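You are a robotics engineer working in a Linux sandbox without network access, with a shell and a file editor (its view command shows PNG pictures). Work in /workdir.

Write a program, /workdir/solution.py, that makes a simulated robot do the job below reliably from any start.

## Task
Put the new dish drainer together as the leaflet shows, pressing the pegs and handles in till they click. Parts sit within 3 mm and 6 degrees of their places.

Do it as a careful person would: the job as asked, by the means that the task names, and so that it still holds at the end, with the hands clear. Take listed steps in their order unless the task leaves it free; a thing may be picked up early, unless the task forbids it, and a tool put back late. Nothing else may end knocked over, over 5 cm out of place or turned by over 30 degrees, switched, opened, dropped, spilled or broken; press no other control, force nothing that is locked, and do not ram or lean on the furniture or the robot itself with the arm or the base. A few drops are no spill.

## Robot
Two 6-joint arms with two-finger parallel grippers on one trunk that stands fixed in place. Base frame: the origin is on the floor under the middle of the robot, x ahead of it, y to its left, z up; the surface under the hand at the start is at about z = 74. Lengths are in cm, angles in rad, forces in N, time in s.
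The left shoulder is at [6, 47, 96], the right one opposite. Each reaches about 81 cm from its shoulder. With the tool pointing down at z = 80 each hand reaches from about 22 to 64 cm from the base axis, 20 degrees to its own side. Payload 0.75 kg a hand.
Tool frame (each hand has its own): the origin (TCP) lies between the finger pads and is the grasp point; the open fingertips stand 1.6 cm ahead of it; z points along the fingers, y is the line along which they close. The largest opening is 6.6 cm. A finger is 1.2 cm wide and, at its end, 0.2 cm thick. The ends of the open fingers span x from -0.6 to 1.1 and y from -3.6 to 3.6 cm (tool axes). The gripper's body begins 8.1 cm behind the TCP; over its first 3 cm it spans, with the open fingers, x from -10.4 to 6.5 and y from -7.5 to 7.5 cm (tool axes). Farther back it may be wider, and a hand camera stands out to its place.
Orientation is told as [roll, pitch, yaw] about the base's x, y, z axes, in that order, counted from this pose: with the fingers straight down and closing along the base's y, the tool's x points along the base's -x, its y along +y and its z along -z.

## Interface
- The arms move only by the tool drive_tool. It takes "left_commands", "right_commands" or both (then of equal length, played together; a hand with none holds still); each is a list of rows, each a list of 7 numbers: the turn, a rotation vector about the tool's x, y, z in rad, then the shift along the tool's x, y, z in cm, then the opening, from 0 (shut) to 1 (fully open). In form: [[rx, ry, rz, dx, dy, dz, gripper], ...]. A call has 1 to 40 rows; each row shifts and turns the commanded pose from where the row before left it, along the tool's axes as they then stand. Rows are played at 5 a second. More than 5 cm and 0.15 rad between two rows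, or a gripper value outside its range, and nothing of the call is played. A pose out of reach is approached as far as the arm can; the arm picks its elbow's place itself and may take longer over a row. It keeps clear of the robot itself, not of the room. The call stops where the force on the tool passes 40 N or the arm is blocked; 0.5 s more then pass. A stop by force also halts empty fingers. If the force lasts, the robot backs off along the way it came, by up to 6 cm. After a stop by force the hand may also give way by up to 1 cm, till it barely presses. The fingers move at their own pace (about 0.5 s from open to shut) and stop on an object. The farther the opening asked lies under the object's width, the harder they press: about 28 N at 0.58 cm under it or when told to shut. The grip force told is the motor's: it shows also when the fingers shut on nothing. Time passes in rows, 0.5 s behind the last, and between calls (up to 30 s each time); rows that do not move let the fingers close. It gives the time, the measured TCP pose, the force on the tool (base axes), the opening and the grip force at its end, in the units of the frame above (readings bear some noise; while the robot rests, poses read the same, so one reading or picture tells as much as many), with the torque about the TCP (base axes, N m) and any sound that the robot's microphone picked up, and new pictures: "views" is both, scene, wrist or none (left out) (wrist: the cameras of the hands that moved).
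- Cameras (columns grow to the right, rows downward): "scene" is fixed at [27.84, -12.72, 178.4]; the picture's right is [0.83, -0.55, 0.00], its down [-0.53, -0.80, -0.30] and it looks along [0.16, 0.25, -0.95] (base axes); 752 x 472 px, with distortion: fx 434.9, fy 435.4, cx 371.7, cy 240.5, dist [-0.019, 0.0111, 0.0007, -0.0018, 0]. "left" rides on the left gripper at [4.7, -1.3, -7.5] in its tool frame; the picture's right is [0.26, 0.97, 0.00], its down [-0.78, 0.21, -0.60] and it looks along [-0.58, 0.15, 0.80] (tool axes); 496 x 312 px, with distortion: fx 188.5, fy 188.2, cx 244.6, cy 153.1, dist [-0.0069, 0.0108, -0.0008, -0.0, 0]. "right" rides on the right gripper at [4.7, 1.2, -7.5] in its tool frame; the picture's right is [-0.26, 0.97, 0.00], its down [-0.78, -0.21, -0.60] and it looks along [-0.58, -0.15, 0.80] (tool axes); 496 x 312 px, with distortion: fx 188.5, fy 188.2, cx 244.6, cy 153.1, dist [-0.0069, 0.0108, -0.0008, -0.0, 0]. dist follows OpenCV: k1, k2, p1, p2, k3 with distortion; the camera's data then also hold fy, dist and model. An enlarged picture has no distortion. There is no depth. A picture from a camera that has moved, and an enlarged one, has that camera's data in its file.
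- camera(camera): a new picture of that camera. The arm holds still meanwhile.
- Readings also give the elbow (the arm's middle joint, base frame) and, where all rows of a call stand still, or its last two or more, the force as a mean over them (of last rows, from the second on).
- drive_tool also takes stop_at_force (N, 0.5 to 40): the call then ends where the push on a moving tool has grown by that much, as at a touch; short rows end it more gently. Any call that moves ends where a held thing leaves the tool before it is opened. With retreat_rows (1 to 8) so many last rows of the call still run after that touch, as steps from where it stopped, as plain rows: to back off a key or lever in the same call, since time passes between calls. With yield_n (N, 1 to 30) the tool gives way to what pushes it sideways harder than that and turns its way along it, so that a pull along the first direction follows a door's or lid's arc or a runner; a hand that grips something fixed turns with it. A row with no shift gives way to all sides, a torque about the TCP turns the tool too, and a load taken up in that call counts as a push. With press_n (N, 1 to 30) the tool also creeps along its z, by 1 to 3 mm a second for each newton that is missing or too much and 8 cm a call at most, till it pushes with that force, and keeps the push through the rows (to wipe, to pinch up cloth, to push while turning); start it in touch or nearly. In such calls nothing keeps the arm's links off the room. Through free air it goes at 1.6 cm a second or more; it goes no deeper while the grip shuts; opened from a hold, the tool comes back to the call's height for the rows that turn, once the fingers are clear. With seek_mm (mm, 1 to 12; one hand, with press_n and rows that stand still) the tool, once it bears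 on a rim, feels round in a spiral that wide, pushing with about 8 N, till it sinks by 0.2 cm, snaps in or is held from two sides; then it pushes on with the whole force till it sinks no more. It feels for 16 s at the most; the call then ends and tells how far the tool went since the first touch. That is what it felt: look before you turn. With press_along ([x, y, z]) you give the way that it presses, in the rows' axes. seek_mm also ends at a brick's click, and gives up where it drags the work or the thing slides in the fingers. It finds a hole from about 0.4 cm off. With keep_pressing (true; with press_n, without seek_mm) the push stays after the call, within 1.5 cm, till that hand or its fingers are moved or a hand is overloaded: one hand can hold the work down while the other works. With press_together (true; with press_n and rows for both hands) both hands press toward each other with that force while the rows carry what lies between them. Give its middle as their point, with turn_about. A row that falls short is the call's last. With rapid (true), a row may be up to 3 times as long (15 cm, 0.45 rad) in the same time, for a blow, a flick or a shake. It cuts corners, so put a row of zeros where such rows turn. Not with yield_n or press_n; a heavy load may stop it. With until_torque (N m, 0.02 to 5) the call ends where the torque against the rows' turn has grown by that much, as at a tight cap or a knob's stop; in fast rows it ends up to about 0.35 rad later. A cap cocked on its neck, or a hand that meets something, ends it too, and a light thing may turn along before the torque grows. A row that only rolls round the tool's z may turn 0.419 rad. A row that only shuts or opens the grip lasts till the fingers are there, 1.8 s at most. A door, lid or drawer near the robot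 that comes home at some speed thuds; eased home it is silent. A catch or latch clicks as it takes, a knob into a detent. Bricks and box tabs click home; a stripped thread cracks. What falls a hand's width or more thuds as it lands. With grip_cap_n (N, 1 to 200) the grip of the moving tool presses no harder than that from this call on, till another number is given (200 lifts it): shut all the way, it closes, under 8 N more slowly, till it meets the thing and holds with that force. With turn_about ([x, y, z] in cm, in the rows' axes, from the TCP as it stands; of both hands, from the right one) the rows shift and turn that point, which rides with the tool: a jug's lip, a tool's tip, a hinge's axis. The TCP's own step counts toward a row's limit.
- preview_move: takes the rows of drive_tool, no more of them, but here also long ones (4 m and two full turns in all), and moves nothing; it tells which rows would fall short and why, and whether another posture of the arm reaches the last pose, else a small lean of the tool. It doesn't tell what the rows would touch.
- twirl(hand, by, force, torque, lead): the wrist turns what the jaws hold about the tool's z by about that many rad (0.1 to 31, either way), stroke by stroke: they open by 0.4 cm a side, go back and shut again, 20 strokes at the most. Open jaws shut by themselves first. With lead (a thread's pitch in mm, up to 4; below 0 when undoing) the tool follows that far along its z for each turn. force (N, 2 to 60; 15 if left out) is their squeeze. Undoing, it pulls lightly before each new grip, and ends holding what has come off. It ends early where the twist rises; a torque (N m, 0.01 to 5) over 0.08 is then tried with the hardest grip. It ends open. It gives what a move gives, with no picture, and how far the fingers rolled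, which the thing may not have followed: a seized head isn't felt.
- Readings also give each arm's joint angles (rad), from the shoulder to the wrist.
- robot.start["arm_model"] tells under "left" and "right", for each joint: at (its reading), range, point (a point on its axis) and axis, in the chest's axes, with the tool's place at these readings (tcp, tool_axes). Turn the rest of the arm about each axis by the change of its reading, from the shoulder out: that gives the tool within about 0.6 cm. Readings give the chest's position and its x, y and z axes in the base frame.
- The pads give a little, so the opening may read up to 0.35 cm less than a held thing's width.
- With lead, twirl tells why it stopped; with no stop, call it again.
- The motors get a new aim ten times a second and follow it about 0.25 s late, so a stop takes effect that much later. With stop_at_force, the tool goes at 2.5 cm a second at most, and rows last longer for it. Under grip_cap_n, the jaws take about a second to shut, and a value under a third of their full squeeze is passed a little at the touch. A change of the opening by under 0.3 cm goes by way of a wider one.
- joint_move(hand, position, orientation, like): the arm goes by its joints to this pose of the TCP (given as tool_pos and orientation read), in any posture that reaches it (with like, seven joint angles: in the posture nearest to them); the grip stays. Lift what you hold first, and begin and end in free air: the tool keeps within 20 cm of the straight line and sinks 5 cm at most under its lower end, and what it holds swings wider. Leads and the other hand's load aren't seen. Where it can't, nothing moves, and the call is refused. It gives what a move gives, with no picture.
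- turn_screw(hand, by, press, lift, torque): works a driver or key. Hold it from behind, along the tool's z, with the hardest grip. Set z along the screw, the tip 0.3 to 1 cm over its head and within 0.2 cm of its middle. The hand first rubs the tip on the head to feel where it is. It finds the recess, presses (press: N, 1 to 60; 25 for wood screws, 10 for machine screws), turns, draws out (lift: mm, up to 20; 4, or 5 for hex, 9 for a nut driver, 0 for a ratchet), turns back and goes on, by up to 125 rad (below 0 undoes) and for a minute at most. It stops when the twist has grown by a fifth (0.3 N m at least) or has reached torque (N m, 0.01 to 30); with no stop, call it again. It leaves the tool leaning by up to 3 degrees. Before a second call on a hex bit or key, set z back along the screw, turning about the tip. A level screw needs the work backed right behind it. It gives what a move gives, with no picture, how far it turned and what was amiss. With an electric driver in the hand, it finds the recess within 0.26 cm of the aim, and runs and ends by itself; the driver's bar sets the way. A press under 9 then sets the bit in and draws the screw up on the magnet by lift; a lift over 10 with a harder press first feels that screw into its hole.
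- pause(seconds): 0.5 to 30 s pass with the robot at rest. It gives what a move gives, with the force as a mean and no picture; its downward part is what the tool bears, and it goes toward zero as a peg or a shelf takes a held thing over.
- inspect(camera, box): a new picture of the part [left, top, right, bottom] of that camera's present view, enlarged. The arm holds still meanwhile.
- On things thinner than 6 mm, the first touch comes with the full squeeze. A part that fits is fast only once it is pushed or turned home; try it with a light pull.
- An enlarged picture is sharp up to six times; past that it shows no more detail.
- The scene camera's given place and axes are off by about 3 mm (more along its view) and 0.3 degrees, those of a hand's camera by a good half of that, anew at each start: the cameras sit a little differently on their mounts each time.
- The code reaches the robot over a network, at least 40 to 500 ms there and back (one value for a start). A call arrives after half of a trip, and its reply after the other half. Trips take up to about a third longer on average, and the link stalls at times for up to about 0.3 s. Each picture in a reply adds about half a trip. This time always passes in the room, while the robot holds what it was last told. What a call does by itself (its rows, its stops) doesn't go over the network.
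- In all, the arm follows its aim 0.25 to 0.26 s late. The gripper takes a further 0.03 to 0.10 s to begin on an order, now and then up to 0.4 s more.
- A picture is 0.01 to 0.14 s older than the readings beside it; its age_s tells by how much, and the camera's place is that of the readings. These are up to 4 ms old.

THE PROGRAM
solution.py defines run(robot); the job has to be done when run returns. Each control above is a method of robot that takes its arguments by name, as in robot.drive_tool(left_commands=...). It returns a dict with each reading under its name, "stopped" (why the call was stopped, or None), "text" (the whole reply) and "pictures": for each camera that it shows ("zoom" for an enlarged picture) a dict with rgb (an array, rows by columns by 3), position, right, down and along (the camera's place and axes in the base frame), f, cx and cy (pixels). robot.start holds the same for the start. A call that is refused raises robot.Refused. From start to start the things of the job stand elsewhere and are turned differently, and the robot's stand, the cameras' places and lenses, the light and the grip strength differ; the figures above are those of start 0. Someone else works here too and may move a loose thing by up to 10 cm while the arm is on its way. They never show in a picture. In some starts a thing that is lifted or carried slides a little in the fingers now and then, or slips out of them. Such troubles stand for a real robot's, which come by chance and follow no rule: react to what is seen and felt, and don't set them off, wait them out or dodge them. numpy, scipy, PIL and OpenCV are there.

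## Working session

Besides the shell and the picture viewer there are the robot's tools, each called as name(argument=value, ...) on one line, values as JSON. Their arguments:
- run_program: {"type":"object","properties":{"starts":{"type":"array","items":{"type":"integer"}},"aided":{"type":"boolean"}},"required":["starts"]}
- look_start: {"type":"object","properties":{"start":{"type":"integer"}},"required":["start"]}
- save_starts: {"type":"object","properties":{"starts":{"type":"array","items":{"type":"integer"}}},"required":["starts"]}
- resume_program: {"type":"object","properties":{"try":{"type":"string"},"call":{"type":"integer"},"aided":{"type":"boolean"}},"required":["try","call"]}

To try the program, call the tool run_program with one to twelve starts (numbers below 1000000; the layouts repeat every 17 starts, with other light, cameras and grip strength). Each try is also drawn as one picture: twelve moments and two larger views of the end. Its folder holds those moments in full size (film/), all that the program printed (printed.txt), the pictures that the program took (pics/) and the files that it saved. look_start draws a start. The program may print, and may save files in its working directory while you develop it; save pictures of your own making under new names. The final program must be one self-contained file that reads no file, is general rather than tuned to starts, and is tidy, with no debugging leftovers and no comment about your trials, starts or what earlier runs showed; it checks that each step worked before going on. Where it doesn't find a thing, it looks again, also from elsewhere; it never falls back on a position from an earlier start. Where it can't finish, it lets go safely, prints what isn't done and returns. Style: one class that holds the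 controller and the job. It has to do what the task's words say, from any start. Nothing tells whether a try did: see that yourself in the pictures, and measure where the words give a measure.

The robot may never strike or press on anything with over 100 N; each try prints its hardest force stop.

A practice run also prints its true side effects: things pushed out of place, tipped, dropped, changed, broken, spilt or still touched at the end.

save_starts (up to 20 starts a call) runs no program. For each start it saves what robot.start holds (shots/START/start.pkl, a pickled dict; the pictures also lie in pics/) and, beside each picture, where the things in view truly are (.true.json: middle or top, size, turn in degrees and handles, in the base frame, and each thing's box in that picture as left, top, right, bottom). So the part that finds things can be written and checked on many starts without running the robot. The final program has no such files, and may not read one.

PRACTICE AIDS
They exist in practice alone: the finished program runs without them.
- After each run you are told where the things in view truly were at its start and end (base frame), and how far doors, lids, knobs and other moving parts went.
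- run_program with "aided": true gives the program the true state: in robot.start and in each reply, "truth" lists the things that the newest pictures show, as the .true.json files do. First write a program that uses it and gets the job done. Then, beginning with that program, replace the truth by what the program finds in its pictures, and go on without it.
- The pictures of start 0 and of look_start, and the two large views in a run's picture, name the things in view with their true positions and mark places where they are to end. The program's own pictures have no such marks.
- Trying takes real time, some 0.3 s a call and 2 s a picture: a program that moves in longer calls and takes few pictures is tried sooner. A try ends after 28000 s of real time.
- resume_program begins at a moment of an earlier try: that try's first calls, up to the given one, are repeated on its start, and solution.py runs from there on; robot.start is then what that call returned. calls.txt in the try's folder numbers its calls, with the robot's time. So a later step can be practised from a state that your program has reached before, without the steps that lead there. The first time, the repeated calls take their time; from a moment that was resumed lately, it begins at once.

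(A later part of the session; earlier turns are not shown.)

```bash
cd /workdir; ls dev; wc -l dev/*.py; sed -n 1,400p dev/f_job.py
```

```text
D.json
a_geom.py
b1.py
b_model.py
b_model_param.py
build.py
c_vision.py
cal0.py
cal1.py
cal2.py
d_arm.py
e1.py
e2.py
e3.py
e4.py
e5.py
e_survey.py
e_zplan.py
e_zz_stray.py
ed.py
f_job.py
final.py
final0.py
g_dev.py
h1.py
h2.py
h3.py
h4.py
hfit.pkl
ld.py
lg.sh
lint.py
meas.py
mk.sh
mot.py
o1.txt
o2.txt
p1.py
p2.py
p3.py
p4.py
p5.py
p6.py
p7.py
ps.py
q1.py
q10.py
q11.py
q12.py
q13.py
q14.py
q2.py
q3.py
q4.py
q5.py
q6.py
q7.py
q8.py
q9.py
r1.py
rect.py
s1.py
s2.py
s3.py
seg.py
seg2.py
sheet.py
sheet2.py
st.py
st2.py
st3.py
t1.py
t2.py
t3.py
t4.py
top.py
trays.py
trays2.py
util.py
v1.py
v2.py
v3.py
v4.py
vc.py
vs.py
w1.py
w2.py
w3.py
w4.py
w5.py
w6.py
w7.py
w8.py
x1.py
x10.py
x11.py
x12.py
x13.py
x2.py
x3.py
x4.py
x5.py
x6.py
x7.py
x8.py
x9.py
y1.py
y2.py
y3.py
y4.py
    84 dev/a_geom.py
    18 dev/b1.py
   159 dev/b_model.py
   158 dev/b_model_param.py
     3 dev/build.py
   281 dev/c_vision.py
    62 dev/cal0.py
    56 dev/cal1.py
    11 dev/cal2.py
   124 dev/d_arm.py
    41 dev/e1.py
   301 dev/e2.py
   228 dev/e3.py
   146 dev/e4.py
    40 dev/e5.py
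   107 dev/e_survey.py
   220 dev/e_zplan.py
   151 dev/e_zz_stray.py
     4 dev/ed.py
  1105 dev/f_job.py
     7 dev/final.py
     7 dev/final0.py
   106 dev/g_dev.py
    19 dev/h1.py
    15 dev/h2.py
    10 dev/h3.py
    46 dev/h4.py
    31 dev/ld.py
    32 dev/lint.py
    14 dev/meas.py
    38 dev/mot.py
    44 dev/p1.py
    17 dev/p2.py
    17 dev/p3.py
     9 dev/p4.py
    46 dev/p5.py
    18 dev/p6.py
    17 dev/p7.py
     7 dev/ps.py
     6 dev/q1.py
    26 dev/q10.py
    10 dev/q11.py
     9 dev/q12.py
    48 dev/q13.py
    12 dev/q14.py
     7 dev/q2.py
     9 dev/q3.py
    10 dev/q4.py
    51 dev/q5.py
    40 dev/q6.py
    56 dev/q7.py
    41 dev/q8.py
    37 dev/q9.py
    78 dev/r1.py
    19 dev/rect.py
    11 dev/s1.py
    18 dev/s2.py
    16 dev/s3.py
     9 dev/seg.py
    13 dev/seg2.py
    13 dev/sheet.py
     8 dev/sheet2.py
    17 dev/st.py
    25 dev/st2.py
    22 dev/st3.py
    16 dev/t1.py
    18 dev/t2.py
    18 dev/t3.py
    16 dev/t4.py
    20 dev/top.py
    22 dev/trays.py
    22 dev/trays2.py
    22 dev/util.py
    27 dev/v1.py
    32 dev/v2.py
     9 dev/v3.py
    21 dev/v4.py
     6 dev/vc.py
     4 dev/vs.py
    26 dev/w1.py
    30 dev/w2.py
    10 dev/w3.py
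    19 dev/w4.py
    23 dev/w5.py
    11 dev/w6.py
    28 dev/w7.py
    31 dev/w8.py
    16 dev/x1.py
    31 dev/x10.py
    30 dev/x11.py
    55 dev/x12.py
    31 dev/x13.py
     9 dev/x2.py
    28 dev/x3.py
    14 dev/x4.py
    31 dev/x5.py
    17 dev/x6.py
    65 dev/x7.py
     1 dev/x8.py
     8 dev/x9.py
    32 dev/y1.py
    13 dev/y2.py
    14 dev/y3.py
    14 dev/y4.py
  5250 total


# ---------------------------------------------------------------- the job

WRIST_BOX = [90, 0, 406, 199]
# The empty hand comes over a thing with its TCP at this height.
HOVER_Z = TABLE_Z + 14.2
# A leaning hand stands back by this much times its lean to have the socket in view from high up.
STAND_BACK = 14.0
# From these places, on its own side, a hand looks for what the scene camera does not show.
LOOKOUTS = [(24, 44), (24, 16), (40, 30)]
# How far a view may correct the hand's pose (shift, turn): after a long way, after a short one, and to rule out a near miss.
ROUGHLY_KNOWN = [1.0, 1.0, 0.15, 0.05, 0.05, 0.06]
NEARLY_KNOWN = [0.08, 0.08, 0.04, 0.004, 0.004, 0.006]
FAIRLY_KNOWN = [0.25, 0.25, 0.25, 0.012, 0.012, 0.02]
# The ways in which a held part may lie (along it, across it, up): how far it may be off, and the steps to try.
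GRIPPED = [0.12, 0.12, 0.1, 0.03, 0.015, 0.015], np.zeros((1, 6))
CAUGHT = [0.2, 0.2, 0.2, 0.06, 0.06, 0.06], np.zeros((1, 6))
SLIDING = [0.01, 0.12, 0.5, 0.04, 0.004, 0.008], grid([0], [0], np.arange(-1.9, 0.5, 0.1), span(0.06, 0.03), [0], [0])
SWINGING = [0.01, 0.12, 0.03, 0.06, 0.12, 0.008], grid([0], [0], [0], span(0.12, 0.03), span(0.24, 0.02), [0])
# The same for a part that has been let go in its socket.
LEANING = [0.1, 0.1, 0.1, 0.06, 0.06, 0.03], grid([0], [0], [0], span(0.08, 0.02), span(0.08, 0.02), [0])
RAISED = [0.5, 0.5, 0.6, 0.08, 0.08, 0.03], grid(span(0.4, 0.4), [0], [0.3, 0.6, 1.2], span(0.12, 0.06), span(0.12, 0.06), [0])
# The same for a fallen part (across the line of sight, along it): as the scene camera has placed it, and as a hand's camera has.
GLIMPSED = [0.3, 0.3, 1.5, 0.3, 0.3, 0.06], grid(span(0.4, 0.4), span(0.4, 0.4), np.arange(-1.5, 3, 0.3), span(0.3, 0.15), span(0.3, 0.15), [0])
SIGHTED = [0.5, 0.5, 0.5, 0.08, 0.08, 0.08], grid(span(1.5, 0.15), span(1.5, 0.15), span(1, 0.5), [0], [0], span(0.1, 0.05))
# Where a part's foot is slid over the rim of its socket: first across the part, then round a spiral.
SEARCH = [(0, 0), (0, 0.22), (0, -0.22)] + [((0.22 + 0.018 * k) * math.sin(k), -(0.22 + 0.018 * k) * math.cos(k)) for k in range(1, 16)]
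# How many of these points are tried. A handle would swing in the fingers, so it is lifted and set down anew instead.
FEELS = dict(tall=3, low=3, cup=len(SEARCH), handle=1, peg=len(SEARCH))
# Where there is no other room to turn the base, it may push a tray this far from where that first stood.
NUDGE = 2.4
# How far the hand may lead the base that it drags (shift, turn).
MOST_LEAD = np.array([3.5, 3.5, 0, 0, 0, 0.35])
# So often a part that stands askew is taken hold of again, and one that has fallen is picked up.
REPAIRS, RESCUES = 4, 10
NAMES = dict(tall="tall hoop", low="low hoop", cup="cup", handle="handle", peg="peg", base="base", hoop_tray="hoops' tray", peg_tray="pegs' tray")


def new_part(kind, host, at):
    """What is kept track of for a part."""
    return SimpleNamespace(
        kind=kind, home=(host, at),
        host=host, at=at,                     # the dish or hand that has it (None: the table) and its pose there
        astray=False, spots=[],               # whether it has fallen and is in no proper place yet; where it was put down since
        seat=None, goal=None,                 # its seat, and its pose there on the base
        clicked=False, sure=False,            # whether its catch has taken, and whether it was seen to sit right
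        hand=None, grasp=None, usual=True,    # the last grasp, and whether that is fit to seat it
        source=None, gripped=None,            # where it was taken up, and how it first lay in the fingers
        touched=False,                        # whether it has met anything since
        misses=0, unseen=0, rounds=0, repairs=0, rescues=0, tried={hand: np.zeros(len(PINCHES[kind][1])) for hand in SHOULDER})


class DrainerJob:
    """Puts the drainer together. A step that does not work out raises RuntimeError."""

    def __init__(self, robot):
        self.robot, self.state = robot, robot.start
        self.arms = {}
        for hand in SHOULDER:
            read = self.read(hand)
            mount = inverse(read) @ make_view(robot.start["pictures"][hand]).T
            self.arms[hand] = SimpleNamespace(aim=read, opening=FULL_OPENING, sag=np.zeros(6), skew=np.zeros(6), parked=False, told_mount=mount, mount=mount)
        self.dishes, self.tray_homes = {}, {}
        self.edge = self.open_ground = self.bare_table = self.backdrop = None
        self.parts = [new_part(kind, tray, flat(x, y, FLOOR_Z)) for tray in HOLDERS for kind, x, y in HOLDERS[tray]]
        self.parts += [new_part("cup", None, None) for _ in range(2)]
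        self.troubles = self.drags = 0

    @property
    def filled(self):
        return [part.seat for part in self.parts if part.host == "base"]

    # ------------------------------------------------------------ moving

    def read(self, hand):
        return tool_pose(self.state[hand + "_tool_pos"], self.state[hand + "_orientation"])

    def skewed(self, hand, T, sign=1):
        """From poses as the motors read them to the true ones, or back."""
        turn = flat(0, 0, 0, bearing(hand, T.reshape(-1, 4, 4).mean(0)))[:3, :3]
        return moved(T, sign * (self.arms[hand].skew.reshape(2, 3) @ turn.T).ravel())

    def tool(self, hand):
        return self.skewed(hand, self.read(hand))

    def effort(self, hand, tools, lift, margin=0.0):
        """What it costs the arm to come down to these poses from so high above them."""
        reads = self.skewed(hand, tools, -1)
        costs, near = strain(hand, lifted(reads, lift), margin), reads[..., 0, 3] < 31
        costs[near] += 50 * (body_gap(reads[near]) < 0)
        return costs

    def listen(self, reply):
        """Keeps track of the catches, which snap as they take and pop as they let go. A sound is put down to the part nearest to a hand."""
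        for sound in re.findall("snap|click|pop", reply["text"]):
            parts = [p for p in self.parts if p.kind in CLICKING and p.host in ("base", *SHOULDER) and p.clicked == (sound == "pop")]
            if parts:
                part = min(parts, key=lambda p: min(math.dist(self.place_of(p)[:2, 3], self.tool(hand)[:2, 3]) for hand in SHOULDER))
                part.clicked, part.sure = not part.clicked, False
        self.note("", reply=reply)
        return reply

    def drive(self, hand, aims):
        """Plays the aims with the hand's present opening."""
        arm = self.arms[hand]
        aims = [pose_of(hand, joints_of(hand, T)) for T in aims]
        rows = rows_through([arm.aim, *aims], arm.opening)
        for first in range(0, len(rows), 40):
            self.state = self.listen(self.robot.drive_tool(**{hand + "_commands": rows[first:first + 40]}, views="none"))
            if self.state["stopped"]:
                arm.aim = self.read(hand)
                raise RuntimeError(f"the {hand} arm was stopped: {self.state['stopped']}")
            if "out of reach" in self.state["text"]:
                arm.aim = self.resting_aim(hand)
                raise RuntimeError(f"the {hand} arm fell short")
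        arm.aim = aims[-1]

    def track(self, hand, targets, pace, load=0.0):
        """Aims that take the tool on straight lines through true poses, leading each joint by its play, and the last joint angles."""
        arm = self.arms[hand]
        corners = [self.read(hand)] + [self.skewed(hand, T, -1) for T in targets]
        q, side, aims = joints_of(hand, corners[0]), np.zeros(6), []
        for A, B in zip(corners, corners[1:]):
            for T in line(hand, A, B, pace):
                goal = joints_of(hand, T)
                turning = np.abs(goal - q) > 0.0008
                side, q = np.where(turning, np.sign(goal - q), side), np.where(turning, goal, q)
                aims.append(pose_of(hand, goal - arm.sag + load + play(goal) * side))
        return aims, goal

    def go(self, hand, *targets, pace=3.5, learn=0.0):
        """Through the poses. After a way through free air, this share of what is missing is put down to the joints' sag."""
        arm = self.arms[hand]
        aims, goal = self.track(hand, targets, pace)
        self.drive(hand, aims + aims[-1:] * 2 + [pose_of(hand, goal - arm.sag)])
        arm.sag += learn * np.clip(joints_of(hand, self.read(hand)) - goal, -0.02, 0.02)

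    def settle(self, hand, target, point=(0, 0, 0), within=0.2):
        """Brings this point of the tool right over its place, unless something holds it up. Each joint comes from the side that a way down would take."""
        arm = self.arms[hand]
        sag, height = arm.sag.copy(), math.inf
        for gain in (0.8, 0.5, 0.4, 0.3):
            aims, goal = self.track(hand, [target], 1.2)
            lead = play(goal) * np.where(joints_of(hand, lifted(pose_of(hand, goal), -1)) - goal > -0.0008, 1, -1)
            back, forth, middle = (pose_of(hand, goal - arm.sag + share * lead) for share in (-1.1, 1, 0))
            self.drive(hand, aims[:-1] + [back] * 3 + [forth] * 3 + [middle])
            arm.sag += gain * np.clip(joints_of(hand, self.read(hand)) - goal, -0.02, 0.02)
            miss = carry(self.tool(hand), point) - carry(target, point)
            self.note("settle", miss)
            if miss[2] > max(0.6, height - 0.2):
                arm.sag = sag
                break
            if math.hypot(*miss[:2]) < within and abs(miss[2]) < 0.3:
                break
            height = miss[2]

    def bear(self, hand, force, over):
        """Slides the tool, level, to over that pose while it bears down with this force; tells how far it sank."""
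        height = self.tool(hand)[2, 3]
        target = lifted(over, height - over[2, 3])
        q = joints_of(hand, self.skewed(hand, target, -1))
        torque = joint_rates(hand, q)[2] * -force / 100
        slide, _ = self.track(hand, [target], 0.15, torque / STIFFNESS)
        down = pose_of(hand, q - self.arms[hand].sag + play(q) * np.clip(torque / 0.2, -1, 1) + torque / STIFFNESS)
        self.drive(hand, slide + slide[-1:] + [down] * 3)
        return height - self.tool(hand)[2, 3]

    def lower(self, hand, over, least):
        """Lets the tool sink over that pose under a light push, till it rests on something or is down to this height."""
        for _ in range(8):
            if self.tool(hand)[2, 3] < least or self.bear(hand, 4, over) < 0.08:
                break
        self.relax(hand)

    def resting_aim(self, hand):
        return pose_of(hand, joints_of(hand, self.read(hand)) - self.arms[hand].sag)

    def relax(self, hand):
        self.drive(hand, [self.resting_aim(hand)] * 3)

    def set_opening(self, hand, opening):
        self.arms[hand].opening = opening
        self.drive(hand, [self.arms[hand].aim] * 3)
        return self.state[hand + "_opening"]

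    def aloft(self, hand, T):
        """The pose over T in which the hand and what it holds are over everything."""
        part = self.held(hand)
        return lifted(T, max(HOVER_Z - T[2, 3], TABLE_Z + FLOOR_Z + CARRY - lowest(part.kind, T @ part.at) if part else -99))

    def rise(self, hand):
        """Straight up, gently at first."""
        T = self.tool(hand)
        way = self.aloft(hand, T)[2, 3] - T[2, 3]
        if way > 0.5:
            first, _ = self.track(hand, [lifted(T, min(way, 2.4))], 0.6)
            rest, goal = self.track(hand, [lifted(T, way)], 1.6)
            self.drive(hand, first + rest[1:] + rest[-1:] + [pose_of(hand, goal - self.arms[hand].sag)])

    def gate(self, hand, x, y, z):
        """A pose on the hand's own side, with the wrist unturned."""
        place = x, math.copysign(y, SHOULDER[hand][1]), z
        return tool_pose(place, (0, 0, bearing(hand, pose(place))))

    def park(self, hand):
        """Takes the hand out of the scene camera's view and the other hand's way."""
        if not self.arms[hand].parked:
            self.rise(hand)
            self.go(hand, lifted(self.tool(hand), 1.5), self.gate(hand, 27, 26, 103), self.gate(hand, 12, 19, 102), self.gate(hand, -2, 21, 100))
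            self.arms[hand].parked = True

    def travel(self, hand, T):
        """Over everything to a pose that is itself high enough."""
        arm = self.arms[hand]
        for other in SHOULDER.keys() - {hand}:
            self.park(other)
        self.rise(hand)
        gates = [self.gate(hand, 12, 19, 102), self.gate(hand, 27, 26, 103)] if arm.parked else [lifted(self.tool(hand), 1.5)]
        arm.parked = False
        self.go(hand, *gates, lifted(T, 2.0), T, learn=0.7)

    # ------------------------------------------------------------ seeing

    def held(self, hand):
        return next((part for part in self.parts if part.host == hand), None)

    def place_of(self, part):
        if part.host in SHOULDER:
            return self.tool(part.host) @ part.at
        return self.dishes[part.host] @ part.at if part.host else part.at

    def standing(self, *but):
        """The parts (kind, pose) that stand on the table or in a dish."""
        return [(p.kind, self.place_of(p)) for p in self.parts if p.host not in SHOULDER and p.at is not None and not any(p is q for q in but)]

    def contents(self, host):
        return [(p.kind, p.at) for p in self.parts if p.host == host]

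    def group(self, host):
        return [(host, self.dishes[host], -1)] + [(p.kind, self.place_of(p), 1.15) for p in self.parts if p.host == host]

    def look(self, camera, box=None):
        rows, columns, _ = self.robot.start["pictures"][camera]["rgb"].shape
        box = np.clip(box or [0, 0, columns, rows], 0, [columns, rows] * 2).astype(int).tolist()
        return make_view(self.listen(self.robot.inspect(camera=camera, box=box))["pictures"]["zoom"])

    def scene_zoom(self, point, half):
        return self.look("scene", box_round(make_view(self.robot.start["pictures"]["scene"]), point, half))

    def scene_view(self):
        view = self.look("scene")
        for hand in SHOULDER:
            hide_arm(view, hand, self.read(hand), self.state[hand + "_elbow"])
        return view

    def find_mount(self, hand):
        """Finds where the hand's camera truly sits from where it sees the open fingers."""
        arm, view = self.arms[hand], self.look(hand)
        view.T = arm.told_mount
        steps = grid(span(0.5, 0.1), span(0.5, 0.1), span(0.7, 0.1), [0], [0], [0])
        E, score = register(view, [("fingers", np.eye(4), -9)], (), pose(view.T[:3, 3]), [0.2, 0.2, 0.3, 0.003, 0.003, 0.003], steps, 2)
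        self.note("mount", hand, score, E[:3, 3])
        if score > 0.55:
            arm.mount = inverse(E) @ view.T

    def wrist_view(self, hand, box=WRIST_BOX):
        """A view of the hand's camera, in which a held part has been located."""
        arm, part, opening = self.arms[hand], self.held(hand), self.state[hand + "_opening"]
        view = self.look(hand, box)
        view.read = view.T @ inverse(arm.told_mount)
        view.tool = self.skewed(hand, view.read)
        view.T = view.tool @ arm.mount
        if part:
            self.check_grip(hand)
            view.fingers = arm.mount, opening
            self.locate_held(view, part)
            view.fingers = None
            view.hidden |= grown(silhouette(view, part.kind, view.tool @ part.at), 2)
        hide_fingers(view, view.tool, opening)
        return view

    def look_out(self, hand, frame):
        """Holds the empty hand wide open at the origin of this level frame."""
        self.rise(hand)
        self.arms[hand].opening = FULL_OPENING
        self.travel(hand, frame @ TOOL_DOWN)

    def look_round(self, hand, missing=()):
        """The whole view of the hand's camera, set right by such dishes as it shows."""
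        view = self.wrist_view(hand, None)
        things = [thing for name in self.dishes if name not in missing for thing in self.group(name)]
        if things:
            self.orient(hand, view, things, True)
        return view

    def table_views(self, missing=()):
        """Views of the table: first with the arms aside, then with each free hand held high."""
        for hand in SHOULDER:
            self.park(hand)
        yield self.scene_view()
        for hand, (x, y) in [(hand, spot) for spot in LOOKOUTS for hand in ("right", "left") if not self.held(hand)]:
            self.look_out(hand, flat(x, math.copysign(y, SHOULDER[hand][1]), 101))
            yield self.scene_view()
            yield self.look_round(hand, missing)

    def survey(self):
        """Finds the base, the trays, the loose parts and the free ground."""
        dishes, cups, scene = ["base", *HOLDERS], [part for part in self.parts if not (part.host or part.astray)], None
        for view in self.table_views(dishes):
            masks = colours(view)
            scene = scene or (view, masks)
            self.edge = self.edge or table_edge(view, masks)
            for name in list(dishes):
                contents = self.contents(name)
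                T, score = find_dish(view, masks, name, contents, [self.dishes[name]] if name in self.dishes else [], self.edge)
                self.note("survey", name, score, T[:2, 3], math.degrees(yaw_of(T)))
                if score > 0.36:
                    self.dishes[name] = T
                if score > 0.36 or not (contents or name == "base"):
                    dishes.remove(name)
            if cups and not dishes:
                cups = self.find_cups(view, masks, cups, view is scene[0])
            self.note("view", view=view)
            if not cups and not dishes:
                break
        if dishes or (cups and not self.backdrop):
            raise RuntimeError(f"not in sight: {', '.join([NAMES[name] for name in dishes] + [cup.kind for cup in cups])}")
        for cup in cups:
            self.lose(cup)
        for part in self.strays():
            self.find_stray(part)
        if not any(part.astray for part in self.parts):
            self.backdrop = backdrop(scene[0], self.standing(), self.dishes["base"], self.backdrop, self.edge)
        for tray in HOLDERS:
            if tray not in self.tray_homes or math.dist(self.tray_homes[tray][:2, 3], self.dishes[tray][:2, 3]) > 2 * NUDGE:
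                self.tray_homes[tray] = self.dishes[tray]
        self.open_ground, self.bare_table = ground(*scene, self.standing() + list(self.dishes.items()), self.edge)

    def find_cups(self, view, masks, cups, zoom):
        """Gives these cups the places of the cups that the view shows; tells which are left over."""
        others, found = [(kind, T, -1) for kind, T in self.standing(*cups)], []
        for x, y in cup_guesses(view, masks):
            inside = [name for name, T in self.dishes.items() if (np.abs(carry(inverse(T), (x, y, 0))[:2]) < SHAPES[name].edges[:, :2].max(0) - 1.5).all()]
            if "base" not in inside and x > self.edge:
                fits = [fit_flat(view, "cup", [], flat(x, y, TABLE_Z + FLOOR_Z * bool(inside), yaw), others, 1.5, 0.2) for yaw in (0, 0.52, 1.05)]
                found.append(max(fits, key=lambda fit: fit[1]))
        cups, last = list(cups), [cup.at[:2, 3] for cup in cups if cup.at is not None]
        for T, score in sorted(found, key=lambda fit: -fit[1] - 0.3 * any(math.dist(fit[0][:2, 3], point) < 2 for point in last)):
            if cups and score > 0.35 and all(math.dist(T[:2, 3], P[:2, 3]) > 5 for kind, P in self.standing(*cups) if kind == "cup"):
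                cup = cups.pop(int(np.argmin([0 if cup.at is None else math.dist(cup.at[:2, 3], T[:2, 3]) for cup in cups])))
                cup.at = fit_flat(self.scene_zoom(T[:3, 3] + 5 * UP, 10), "cup", [], T, others, 0.6, 0.2, 4)[0] if zoom else T
                self.note("survey cup", score, cup.at[:3, 3], math.degrees(yaw_of(cup.at)))
        return cups

    def strays(self):
        return [part for part in self.parts if part.astray and not part.host]

    def due_strays(self):
        """The fallen parts to pick up now. One that lies among others of its kind in their holders is easier to get at when those are gone."""
        return [part for part in self.strays() if self.troubles > 1 or not any(
            p.kind == part.kind and p.host in HOLDERS and math.dist(self.place_of(p)[:2, 3], middle_of(part.kind, part.at)[:2]) < 7 for p in self.parts)]

    def find_stray(self, part):
        """Finds how a fallen part lies. What a view suggests is checked, and so are its last place and its proper ones."""
        kind, known = part.kind, self.standing(part)
        hunches = [part.at] * (part.at is not None) + [lifted(place, 0.6) for _, place in self.proper_places(part)]
        part.at = None
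        for view in self.table_views():
            guesses, hunches = sightings(view, self.backdrop, kind, known) + hunches, []
            self.note("sightings", kind, *[(middle_of(kind, T), tilt_of(T)) for T in guesses], self.truth(None, kind), view=view)
            while guesses:
                middle = middle_of(kind, guesses[0])
                here, guesses = ([T for T in guesses if (math.dist(middle_of(kind, T), middle) < 6) == near] for near in (True, False))
                if middle[0] > self.edge - 3 and self.check_guesses(part, here, middle):
                    return
        raise RuntimeError(f"the fallen {NAMES[kind]} is not in sight")

    def check_guesses(self, part, guesses, middle):
        """Tells whether the part lies near one of these poses round that point, seen enlarged, and from the side by a hand's camera."""
        kind, known, zoom, side = part.kind, self.standing(part), self.scene_zoom(middle, 11), self.side_view(middle)
        eye, fits = zoom.T[:3, 3], []
        for T in guesses:
            T, _ = fit_stray(zoom, kind, T, known, eye, [0.4, 0.4, 0.7, 0.2, 0.2, 0.2])
            T, side_score = fit_stray(side, kind, T, known, eye, *GLIMPSED)
            from_above, score = fit_stray(zoom, kind, T, known, eye, [0.4, 0.4, 0.05, 0.02, 0.02, 0.02])
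            fits.append(([side_score, score], T, from_above))
        scores, T, from_above = max(fits, key=lambda fit: sum(fit[0]))
        self.note("FOUND", kind, *[(*a, middle_of(kind, T), math.degrees(tilt_of(T))) for a, T, _ in fits], view=side)
        if sum(scores) < 0.95 or min(scores) < 0.33 or lowest(kind, T) < TABLE_Z - 1.2:
            return False
        if kind == "cup" and way_round(zoom, from_above) + way_round(side, T) < 0:
            T = T @ pose(TALL[kind] * UP, (math.pi, 0, 0))
        self.place_stray(part, T, eye)
        return True

    def grounded(self, part, T, eye):
        """The pose moved along the line of sight till the part is not sunk in the ground, and rests on it where that is free; and whether it is."""
        room, floor = self.room(part, [self.dishes["base"]])
        free = at_cells(room, carry(T, OUTLINES[part.kind])).min() > 0
```

```bash
cd /workdir; sed -n 400,760p dev/f_job.py
```

```text
        free = at_cells(room, carry(T, OUTLINES[part.kind])).min() > 0
        T = levelled(part.kind, T) if free else T
        outline = carry(T, OUTLINES[part.kind])
        way = (at_cells(floor, outline) - outline[:, 2]).max()
        step = (eye - T[:3, 3]) / (eye[2] - T[2, 3]) * (way if free else max(way, 0))
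        return lifted(T, step[2], step[:2]), free

    def place_stray(self, part, T, eye):
        """Notes where a fallen part was seen. It may stand in a proper place, as a cup does that stands upright on free ground."""
        part.at, free = self.grounded(part, T, eye)
        part.astray = not (free and part.kind == "cup" and tilt_of(part.at) < 0.1)
        for host, place in self.proper_places(part):
            weights = [1, 1, 0.5 if host == "base" else 1, 4, 4, 4 * (part.kind != "peg")]
            if min(np.linalg.norm(step_between(place @ turn, T) * weights) for turn in SYMMETRIES[part.kind]) < 1:
                part.host, part.astray = host, False
                part.at = part.goal = inverse(self.dishes[host]) @ place
        self.note("PLACED", part.kind, part.host, part.astray, free, step_between(T, self.place_of(part)), math.degrees(tilt_of(part.at)))

    def side_view(self, point):
        """A view of this point, aslant from above, by the nearest free hand."""
        hand = min(SHOULDER, key=lambda hand: math.dist(point, SHOULDER[hand]) + 99 * bool(self.held(hand)))
        far = np.clip(math.dist(point[:2], SHOULDER[hand][:2]) - 9, 22, 50)
        self.look_out(hand, flat(*SHOULDER[hand], bearing(hand, pose(point))) @ pose((far, 0, 0)))
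        return self.wrist_view(hand, box_round(self.look_round(hand), point, 9))

    def locate_held(self, view, part):
        """Finds how the part lies in the fingers.

        The first view, taken before it is lifted, shows how it was gripped. From there it may slide
        down on its way; and once it has touched something, it may have swung about the pads.
        """
        P = view.tool @ (part.at if part.gripped is None else part.gripped)
        frame, along = view.tool @ pose(PINCH), unit(np.cross(view.tool[:3, 1], P[:3, 2]))
        frame[:3, :3] = np.column_stack([along, np.cross(P[:3, 2], along), P[:3, 2]])
        ways = [CAUGHT if part.astray else GRIPPED] if part.gripped is None else [SLIDING, SWINGING][: 1 + part.touched]
        things, fits = [(part.kind, P, TABLE_Z + MOUTH_Z - P[2, 3] - 0.3)], []
        for spread, steps in ways:
            steps = steps[steps[:, 2] > GRIP[part.kind][0] - TALL[part.kind] - 1]
            fits.append(register(view, things, (), frame, spread, steps_in(frame, steps), 3))
        self.note("held", *[x for E, score in fits for x in (score, step_between(np.eye(4), inverse(frame) @ E @ frame))])
        E, score = max(fits, key=lambda fit: fit[1])
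        if score > 0.3:
            part.at = inverse(view.tool) @ E @ P
        if part.gripped is None or part.touched:
            part.gripped = part.at
        part.unseen = 0 if score > 0.2 else part.unseen + 1
        if part.unseen > 1 and part.usual and not part.clicked:
            part.usual = False
            raise RuntimeError(f"it cannot be seen how the {NAMES[part.kind]} lies in the fingers")

    def orient(self, hand, view, things, wide):
        """Finds how the hand truly stands from where its view shows these things; tells whether they were seen there."""
        told, best = (view.tool, view.T), -1
        turns = grid(span(0.14, 0.014), span(0.14, 0.014), span(0.12, 0.03))
        first = (ROUGHLY_KNOWN, np.hstack([np.cross(turns, view.tool[:3, 3] - view.T[:3, 3]), turns]), 4) if wide else (NEARLY_KNOWN,)
        for search in (first, (FAIRLY_KNOWN, np.random.default_rng(0).normal(size=(5000, 6)) * FAIRLY_KNOWN, 3)):
            E, score = register(view, things, (), pose(view.tool[:3, 3]), *search)
            if score > best + 0.05:
                view.tool, view.T, best = inverse(E) @ view.tool, inverse(E) @ view.T, score
            if best > 0.72:
                break
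        skew = step_between(view.read, view.tool).reshape(2, 3) @ flat(0, 0, 0, bearing(hand, view.read))[:3, :3]
        self.note("hand", things[0][0], best, skew.ravel(), view=view)
        if best < (0.45 if wide and not self.troubles else 0.33) or np.linalg.norm(skew[0]) > 3.5 or np.linalg.norm(skew[1]) > 0.28:
            view.tool, view.T = told
            return False
        self.arms[hand].skew = skew.ravel()
        return True

    def sight(self, hand, things, wide=False):
        """A view of the hand's camera, by which the hand has been set right against these things."""
        view = self.wrist_view(hand)
        if not self.orient(hand, view, things, wide):
            raise RuntimeError(f"the {NAMES[things[0][0]]} is not where it was")
        return view

    # ------------------------------------------------------------ handling

    def lose(self, part):
        """Notes that a part is no longer where it was, unless its catch holds it."""
        part.misses, part.sure = 0, False
        if part.clicked:
            part.host, part.at, part.astray = "base", part.goal, False
        else:
            part.host, part.at, part.astray = None, None if part.host in SHOULDER else self.place_of(part), True

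    def check_grip(self, hand):
        part = self.held(hand)
        if part and self.state[hand + "_opening"] < GRIP[part.kind][1] / 2:
            self.lose(part)
            raise RuntimeError(f"the {NAMES[part.kind]} has slipped out of the fingers")

    def hover(self, hand, T, things):
        """Brings the empty hand high over T and sets it right by the sight of these things; gives that pose."""
        high = self.aloft(hand, T)
        self.travel(hand, high)
        self.sight(hand, things, wide=True)
        return high

    def come_over(self, hand, T, things, opening, height):
        """Brings the open hand to this height over T by the sight of these things; gives the last view."""
        self.rise(hand)
        self.arms[hand].opening = opening
        self.go(hand, self.hover(hand, T, things), lifted(T, height), pace=1.6, learn=0.5)
        return self.sight(hand, things)

    def gape(self, part, host):
        return GRIP[part.kind][3 if host == "base" else 2]

    def grasp(self, hand, part, G):
        """Shuts the hand on the part, with the tool at G in the part's frame."""
        kind, P, opening = part.kind, self.place_of(part), self.gape(part, part.host)
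        clear = TALL[kind] - GRIP[kind][0] + 1.3
        part.misses += 1
        view = self.come_over(hand, P @ G, self.group(part.host) if part.host else [(kind, P, 0.8)], opening, clear + 1.4)
        if part.host:
            E, score = register(view, [(kind, P, 1.15)], (), P, [0.1, 0.1, 0.02, 0.02, 0.02, 0.02])
            self.note("part", score, step_between(P, E @ P))
            if score < 0.3:
                raise RuntimeError(f"the {NAMES[kind]} is not where it should stand")
            P = E @ P
        self.settle(hand, lifted(P @ G, clear + 0.8), within=0.3)
        self.settle(hand, P @ G)
        part.usual = True
        self.shut_on(hand, part, P, G)

    def shut_on(self, hand, part, P, G):
        """Shuts the fingers on the part that lies at P, and looks how they hold it."""
        at, opening = inverse(self.tool(hand)) @ P, self.arms[hand].opening
        try:
            width = self.set_opening(hand, 0)
            self.note("grip", width, self.state[hand + "_grip_force"])
            if abs(width - GRIP[part.kind][1]) > 0.4:
                raise RuntimeError(f"the fingers missed the {NAMES[part.kind]}")
        except RuntimeError:
            self.set_opening(hand, opening)
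            raise
        at[1, 3] -= carry(at @ G, PINCH)[1]
        if part.host != "base":
            part.source, part.goal, part.rounds = P, None, 0
        part.host, part.hand, part.at, part.grasp = hand, hand, at, G
        part.gripped, part.touched, part.misses, part.unseen = None, False, 0, 0
        self.wrist_view(hand, None if part.astray else WRIST_BOX)

    def aim(self, part, place, height, aside=(0, 0)):
        """The tool's pose that holds the part so high over the place, and so far aside in the place's axes."""
        return lifted(place @ pose((*aside, 0)), height) @ inverse(part.at)

    def offset(self, part, place):
        """How the part lies off the place, in the place's axes."""
        return step_between(np.eye(4), inverse(place) @ self.place_of(part))

    def seen_offset(self, hand, part, host, place):
        self.sight(hand, self.group(host))
        self.note("seen", self.offset(part, place), self.truth(part, place))
        return self.offset(part, place)

    def insert(self, hand, part, host, place):
        """Brings the held part over the dish's socket at this place, and sets it in."""
        if np.linalg.norm(self.offset(part, place)[:3]) > 2:
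            high = self.aim(part, place, CARRY)
            self.travel(hand, lifted(high, 0, -STAND_BACK * high[:2, 2]))
            self.sight(hand, self.group(host), wide=True)
            self.go(hand, self.aim(part, place, CARRY), self.aim(part, place, 3.0), pace=1.5, learn=0.5)
        for attempt in range(8 if FEELS[part.kind] == 1 else 4):
            if self.offset(part, place)[2] < 2:
                self.relax(hand)
                self.go(hand, lifted(self.tool(hand), 2.8 - self.offset(part, place)[2]), pace=0.5)
            middle = 0.6 * np.array(SEARCH[max(0, attempt - 1)]) if FEELS[part.kind] == 1 else np.array([0.2 * wrap(attempt, 3), 0])
            self.sight(hand, self.group(host))
            for _ in range(2):
                self.settle(hand, self.aim(part, place, 1.75, middle), part.at[:3, 3], 0.12)
                here = self.seen_offset(hand, part, host, place)
                if math.dist(here[:2], middle) < 0.15 and here[2] > 1.4:
                    break
            self.note("over", attempt, self.offset(part, place), self.truth(part, place))
            if self.feel_in(hand, part, host, place, middle):
                self.note("RESULT", part.kind, attempt)
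                return
        raise RuntimeError(f"the {NAMES[part.kind]} does not go in")

    def feel_in(self, hand, part, host, place, middle):
        """Lowers the part and slides it over the socket's rim till it sinks in; tells whether it then stands in the socket."""
        drift, level = np.zeros(2), None
        self.go(hand, self.aim(part, place, 0.8, middle), pace=0.3)
        part.touched = True
        self.note("down", self.offset(part, place), self.truth(part, place))
        for aside in middle + SEARCH[:FEELS[part.kind]]:
            for _ in range(3):
                sunk = self.bear(hand, 3, self.aim(part, place, 0, aside - drift))
                here = self.offset(part, place)
                self.note("touch", aside, here, self.truth(part, place))
                if sunk < 0.1 or here[2] < 0.7:
                    break
            if part.kind in ARCHES and not part.clicked:
                here = self.seen_offset(hand, part, host, place)
            if not part.clicked and math.hypot(*here[:2]) > 1.5:
                return False
            if level is None:
                level = math.inf if part.kind in CLICKING else max(0.8, here[2] - 0.3)
            if part.clicked or here[2] < level or self.one_end_in(part, here):
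                if self.press_home(hand, part, host, place, aside):
                    return True
                here = self.offset(part, place)
                level = here[2] - 0.25
            if np.abs(here[3:5]).max() > 0.1 or math.hypot(*here[:2]) > 0.9:
                return False
            drift = np.clip(drift + 0.5 * (here[:2] - aside), -0.3, 0.3)
        return False

    def one_end_in(self, part, here):
        """Whether the bar of a part at this offset dips into the socket with one end, while the other lies on the socket's end."""
        return part.kind in ARCHES and 0.3 < here[2] < 1.1 and 0.04 < abs(here[4]) < 0.2 and here[0] * here[4] < 0

    def rock_in(self, hand, part, place, here):
        """Slides such a part till its low end meets the socket's wall and sets it level there; tells where it then lies."""
        side = np.sign(here[4])
        self.bear(hand, 2, lifted(self.tool(hand), 0, place[:2, 0] * (0.55 * side - here[0])))
        self.note("slid", self.offset(part, place), self.truth(part, place))
        self.go(hand, self.aim(part, place, 0.3, (0.45 * side, 0)), pace=0.25)
        self.note("rocked", self.offset(part, place), self.truth(part, place))
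        return 0.2 * side, 0

    def press_home(self, hand, part, host, place, aside=(0, 0)):
        """Presses the part down till it clicks or is seen on the socket's floor; tells whether it stands in the socket."""
        clicks, here = part.kind in CLICKING and host == "base", self.offset(part, place)
        part.touched = True
        for force in (6, 9, 12, 15, 18) if clicks else (4, 6, 8):
            if self.ease(hand, part, place):
                return True
            if self.one_end_in(part, here):
                aside = self.rock_in(hand, part, place, here)
            elif not clicks and here[2] > 0.2:
                self.go(hand, self.aim(part, place, max(-0.1, here[2] - 0.6), aside), pace=0.25)
            self.bear(hand, force, self.aim(part, place, 0, aside))
            self.note("push", force, self.offset(part, place), self.truth(part, place))
            if not part.clicked and (part.kind != "peg" or force > 9):
                here = self.seen_offset(hand, part, host, place)
                astray = here[2] > 0.9 or abs(here[3]) > 0.12 or math.hypot(*here[:2]) > 0.9
                if (not clicks and here[2] < 0.3) or (astray and not self.one_end_in(part, here)):
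                    break
        if clicks and not part.clicked and here[2] < 0.2:
            self.tug(hand, part, place)
        return self.ease(hand, part, place) or self.stands_in(part, place)

    def tug(self, hand, part, place):
        """Tries a part that has come down without a sound with a light pull: if its catch has taken, the base comes along."""
        part.clicked = True
        self.relax(hand)
        self.go(hand, lifted(self.tool(hand), 0.8), pace=0.2)
        steps = grid([0], [0], np.arange(0, 1, 0.1), [0], [0], [0])
        E, score = register(self.wrist_view(hand), self.group("base"), (), place, [0.2, 0.2, 1.0, 0.03, 0.03, 0.02], steps)
        self.note("TUG", part.kind, part.clicked, score, self.offset(part, place), self.offset(part, E @ place), self.truth(part, place))
        part.clicked = part.clicked and score > 0.4 and self.offset(part, E @ place)[2] < 0.3
        self.go(hand, self.aim(part, place, 0), pace=0.2)

    def stands_in(self, part, place):
        """Whether the part is so deep in the socket at this place that it would stand alone."""
        return part.clicked or (np.abs(self.offset(part, place)[:3]) < (1.5, 0.4, 0.75)).all()

    def ease(self, hand, part, place):
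        """Sets a part that has clicked upright under a light push; tells whether its catch holds."""
        for _ in range(2):
            if part.clicked:
                self.bear(hand, 3, self.aim(part, place, 0))
                self.note("eased", self.offset(part, place), self.truth(part, place))
        return part.clicked

    def stand(self, hand, part, place):
        """Lowers the held part till it rests at this place."""
        self.travel(hand, self.aloft(hand, self.aim(part, place, 0)))
        if part.astray:
            self.look_round(hand)
        else:
            self.wrist_view(hand)
        self.go(hand, self.aloft(hand, self.aim(part, place, 0)), self.aim(part, place, 2.5), pace=1.5, learn=0.7)
        self.settle(hand, self.aim(part, place, 1.5), part.at[:3, 3], 0.4)
        self.go(hand, self.aim(part, place, 0.3), pace=0.4)
        self.lower(hand, self.aim(part, place, 0), TABLE_Z + 1)
        self.note("stood", self.offset(part, place))

    def put(self, hand, part, host, place):
        """Puts the held part at this place, in a dish or on the table, and lets go of it."""
        if host:
            self.insert(hand, part, host, place)
            self.let_go(hand, part, host, inverse(self.dishes[host]) @ place)
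        else:
            self.stand(hand, part, place)
            T = self.place_of(part)
            self.let_go(hand, part, None, moved(place, step_between(place, T) * [1, 1, 0, 0, 0, 1]))

    def let_go(self, hand, part, host, at):
        """Opens the hand and takes it clear. Fingers that have come from the side go back the same way."""
        self.relax(hand)
        self.set_opening(hand, GRIP[part.kind][1] + 1.2 if part.astray and not host else self.gape(part, host))
        part.host, part.at, part.astray = host, at, part.astray and not host
        if part.astray:
            self.go(hand, self.tool(hand) @ pose((0, 0, -2.5 - GRIP[part.kind][1] / 2)), pace=0.4)
        self.rise(hand)

    def sits(self, hand, part):
        """Looks whether the part that was let go stands in its socket as it should; if not, notes how it stands."""
        place, T = self.dishes["base"] @ part.goal, self.tool(hand)
        self.go(hand, lifted(T, 0, -STAND_BACK * T[:2, 2]), pace=1.6, learn=0.5)
        view, things, top = self.sight(hand, self.group("base")), [(part.kind, place, 1.15)], place @ pose(GRIP[part.kind][0] * UP)
        E, score = register(view, things, (), place, LEANING[0], steps_in(place, LEANING[1]))
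        raised, raised_score = register(view, things, (), top, RAISED[0], steps_in(place, RAISED[1]))
        found = (raised if raised_score > score + 0.15 else E) @ place
        self.note("CHECK", part.kind, score, step_between(np.eye(4), inverse(place) @ found), raised_score, self.truth(part, place), view=view)
        part.sure = (max(score, raised_score) > 0.3 and found[2, 3] - place[2, 3] < 0.35 and tilt_of(found) < (0.05 if part.kind == "peg" else 0.07)
                     and (part.clicked or part.kind not in CLICKING))
        part.at = part.goal if part.sure else inverse(self.dishes["base"]) @ found
        return part.sure

    def grasp_costs(self, hand, part, tools, opening):
        others = self.standing(part)
        return self.effort(hand, tools, CARRY) + crowding(tools, opening, balls_of(others)) + screening(tools, others)

    def choose(self, part, places):
        """The cheapest way to take the part to the place given for each hand: its cost, the hand, the grasp and its style."""
        (poses, styles), options = GRASPS[part.kind], []
        for hand, place in places.items():
            picks = self.grasp_costs(hand, part, self.place_of(part) @ poses, self.gape(part, part.host))
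            totals = styles + part.tried[hand][:len(styles)] + picks.min(1) + self.grasp_costs(hand, part, place @ poses, GRIP[part.kind][3]).min(1)
            style = np.argmin(totals)
            options.append((totals[style], hand, poses[style, np.argmin(picks[style])], style))
        return min(options, key=lambda option: option[0])

    def best_turn(self, hand, part, place):
        """The cost of bringing the held part to the place, and the turn of the place that suits the hand best."""
        places = place @ SYMMETRIES[part.kind]
        costs = self.grasp_costs(hand, part, places @ inverse(part.at), GRIP[part.kind][3])
        return costs.min(), places[np.argmin(costs)]

    def fit(self, seat, part):
        """Fetches this part, or any of the right kind, and seats it."""
        places = dict.fromkeys(SHOULDER, self.dishes["base"] @ seat_pose(seat))
        parts = [part] if part else [p for p in self.parts if p.kind == seat[0] and p.host in HOLDERS]
        cost, hand, G, style, part = min([(*self.choose(p, places), p) for p in parts], key=lambda option: option[0])
        self.note("FIT", seat, hand, cost, tilt_of(G @ TOOL_DOWN))
        if cost > 12:
            raise RuntimeError(f"the {NAMES[part.kind]} cannot be taken to its seat")
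        part.seat = seat
        part.tried[hand][style] += 0.7
        self.grasp(hand, part, G)
        self.deliver(hand, part)

    def proper_places(self, part):
        """The dishes, and the places in them, where the part belongs: its seat, if it has been given one that is still free, and its holder."""
        seats = [("base", seat_pose(part.seat))] if part.seat and part.seat not in self.filled else []
        return [(host, self.dishes[host] @ at) for host, at in seats + [part.home] if host]

    def deliver(self, hand, part):
        """Seats the held part. Where the seat is out of reach or has failed twice, the part goes back to its holder, or else onto free ground."""
        part.rounds += 1
        for host, place in self.proper_places(part):
            cost, place = self.best_turn(hand, part, place)
            if part.usual and cost < 14 and part.rounds <= (2 if host == "base" else 4):
                self.note("DELIVER", part.kind, host, cost)
                part.goal = inverse(self.dishes[host]) @ place if host == "base" else None
                self.put(hand, part, host, place)
```

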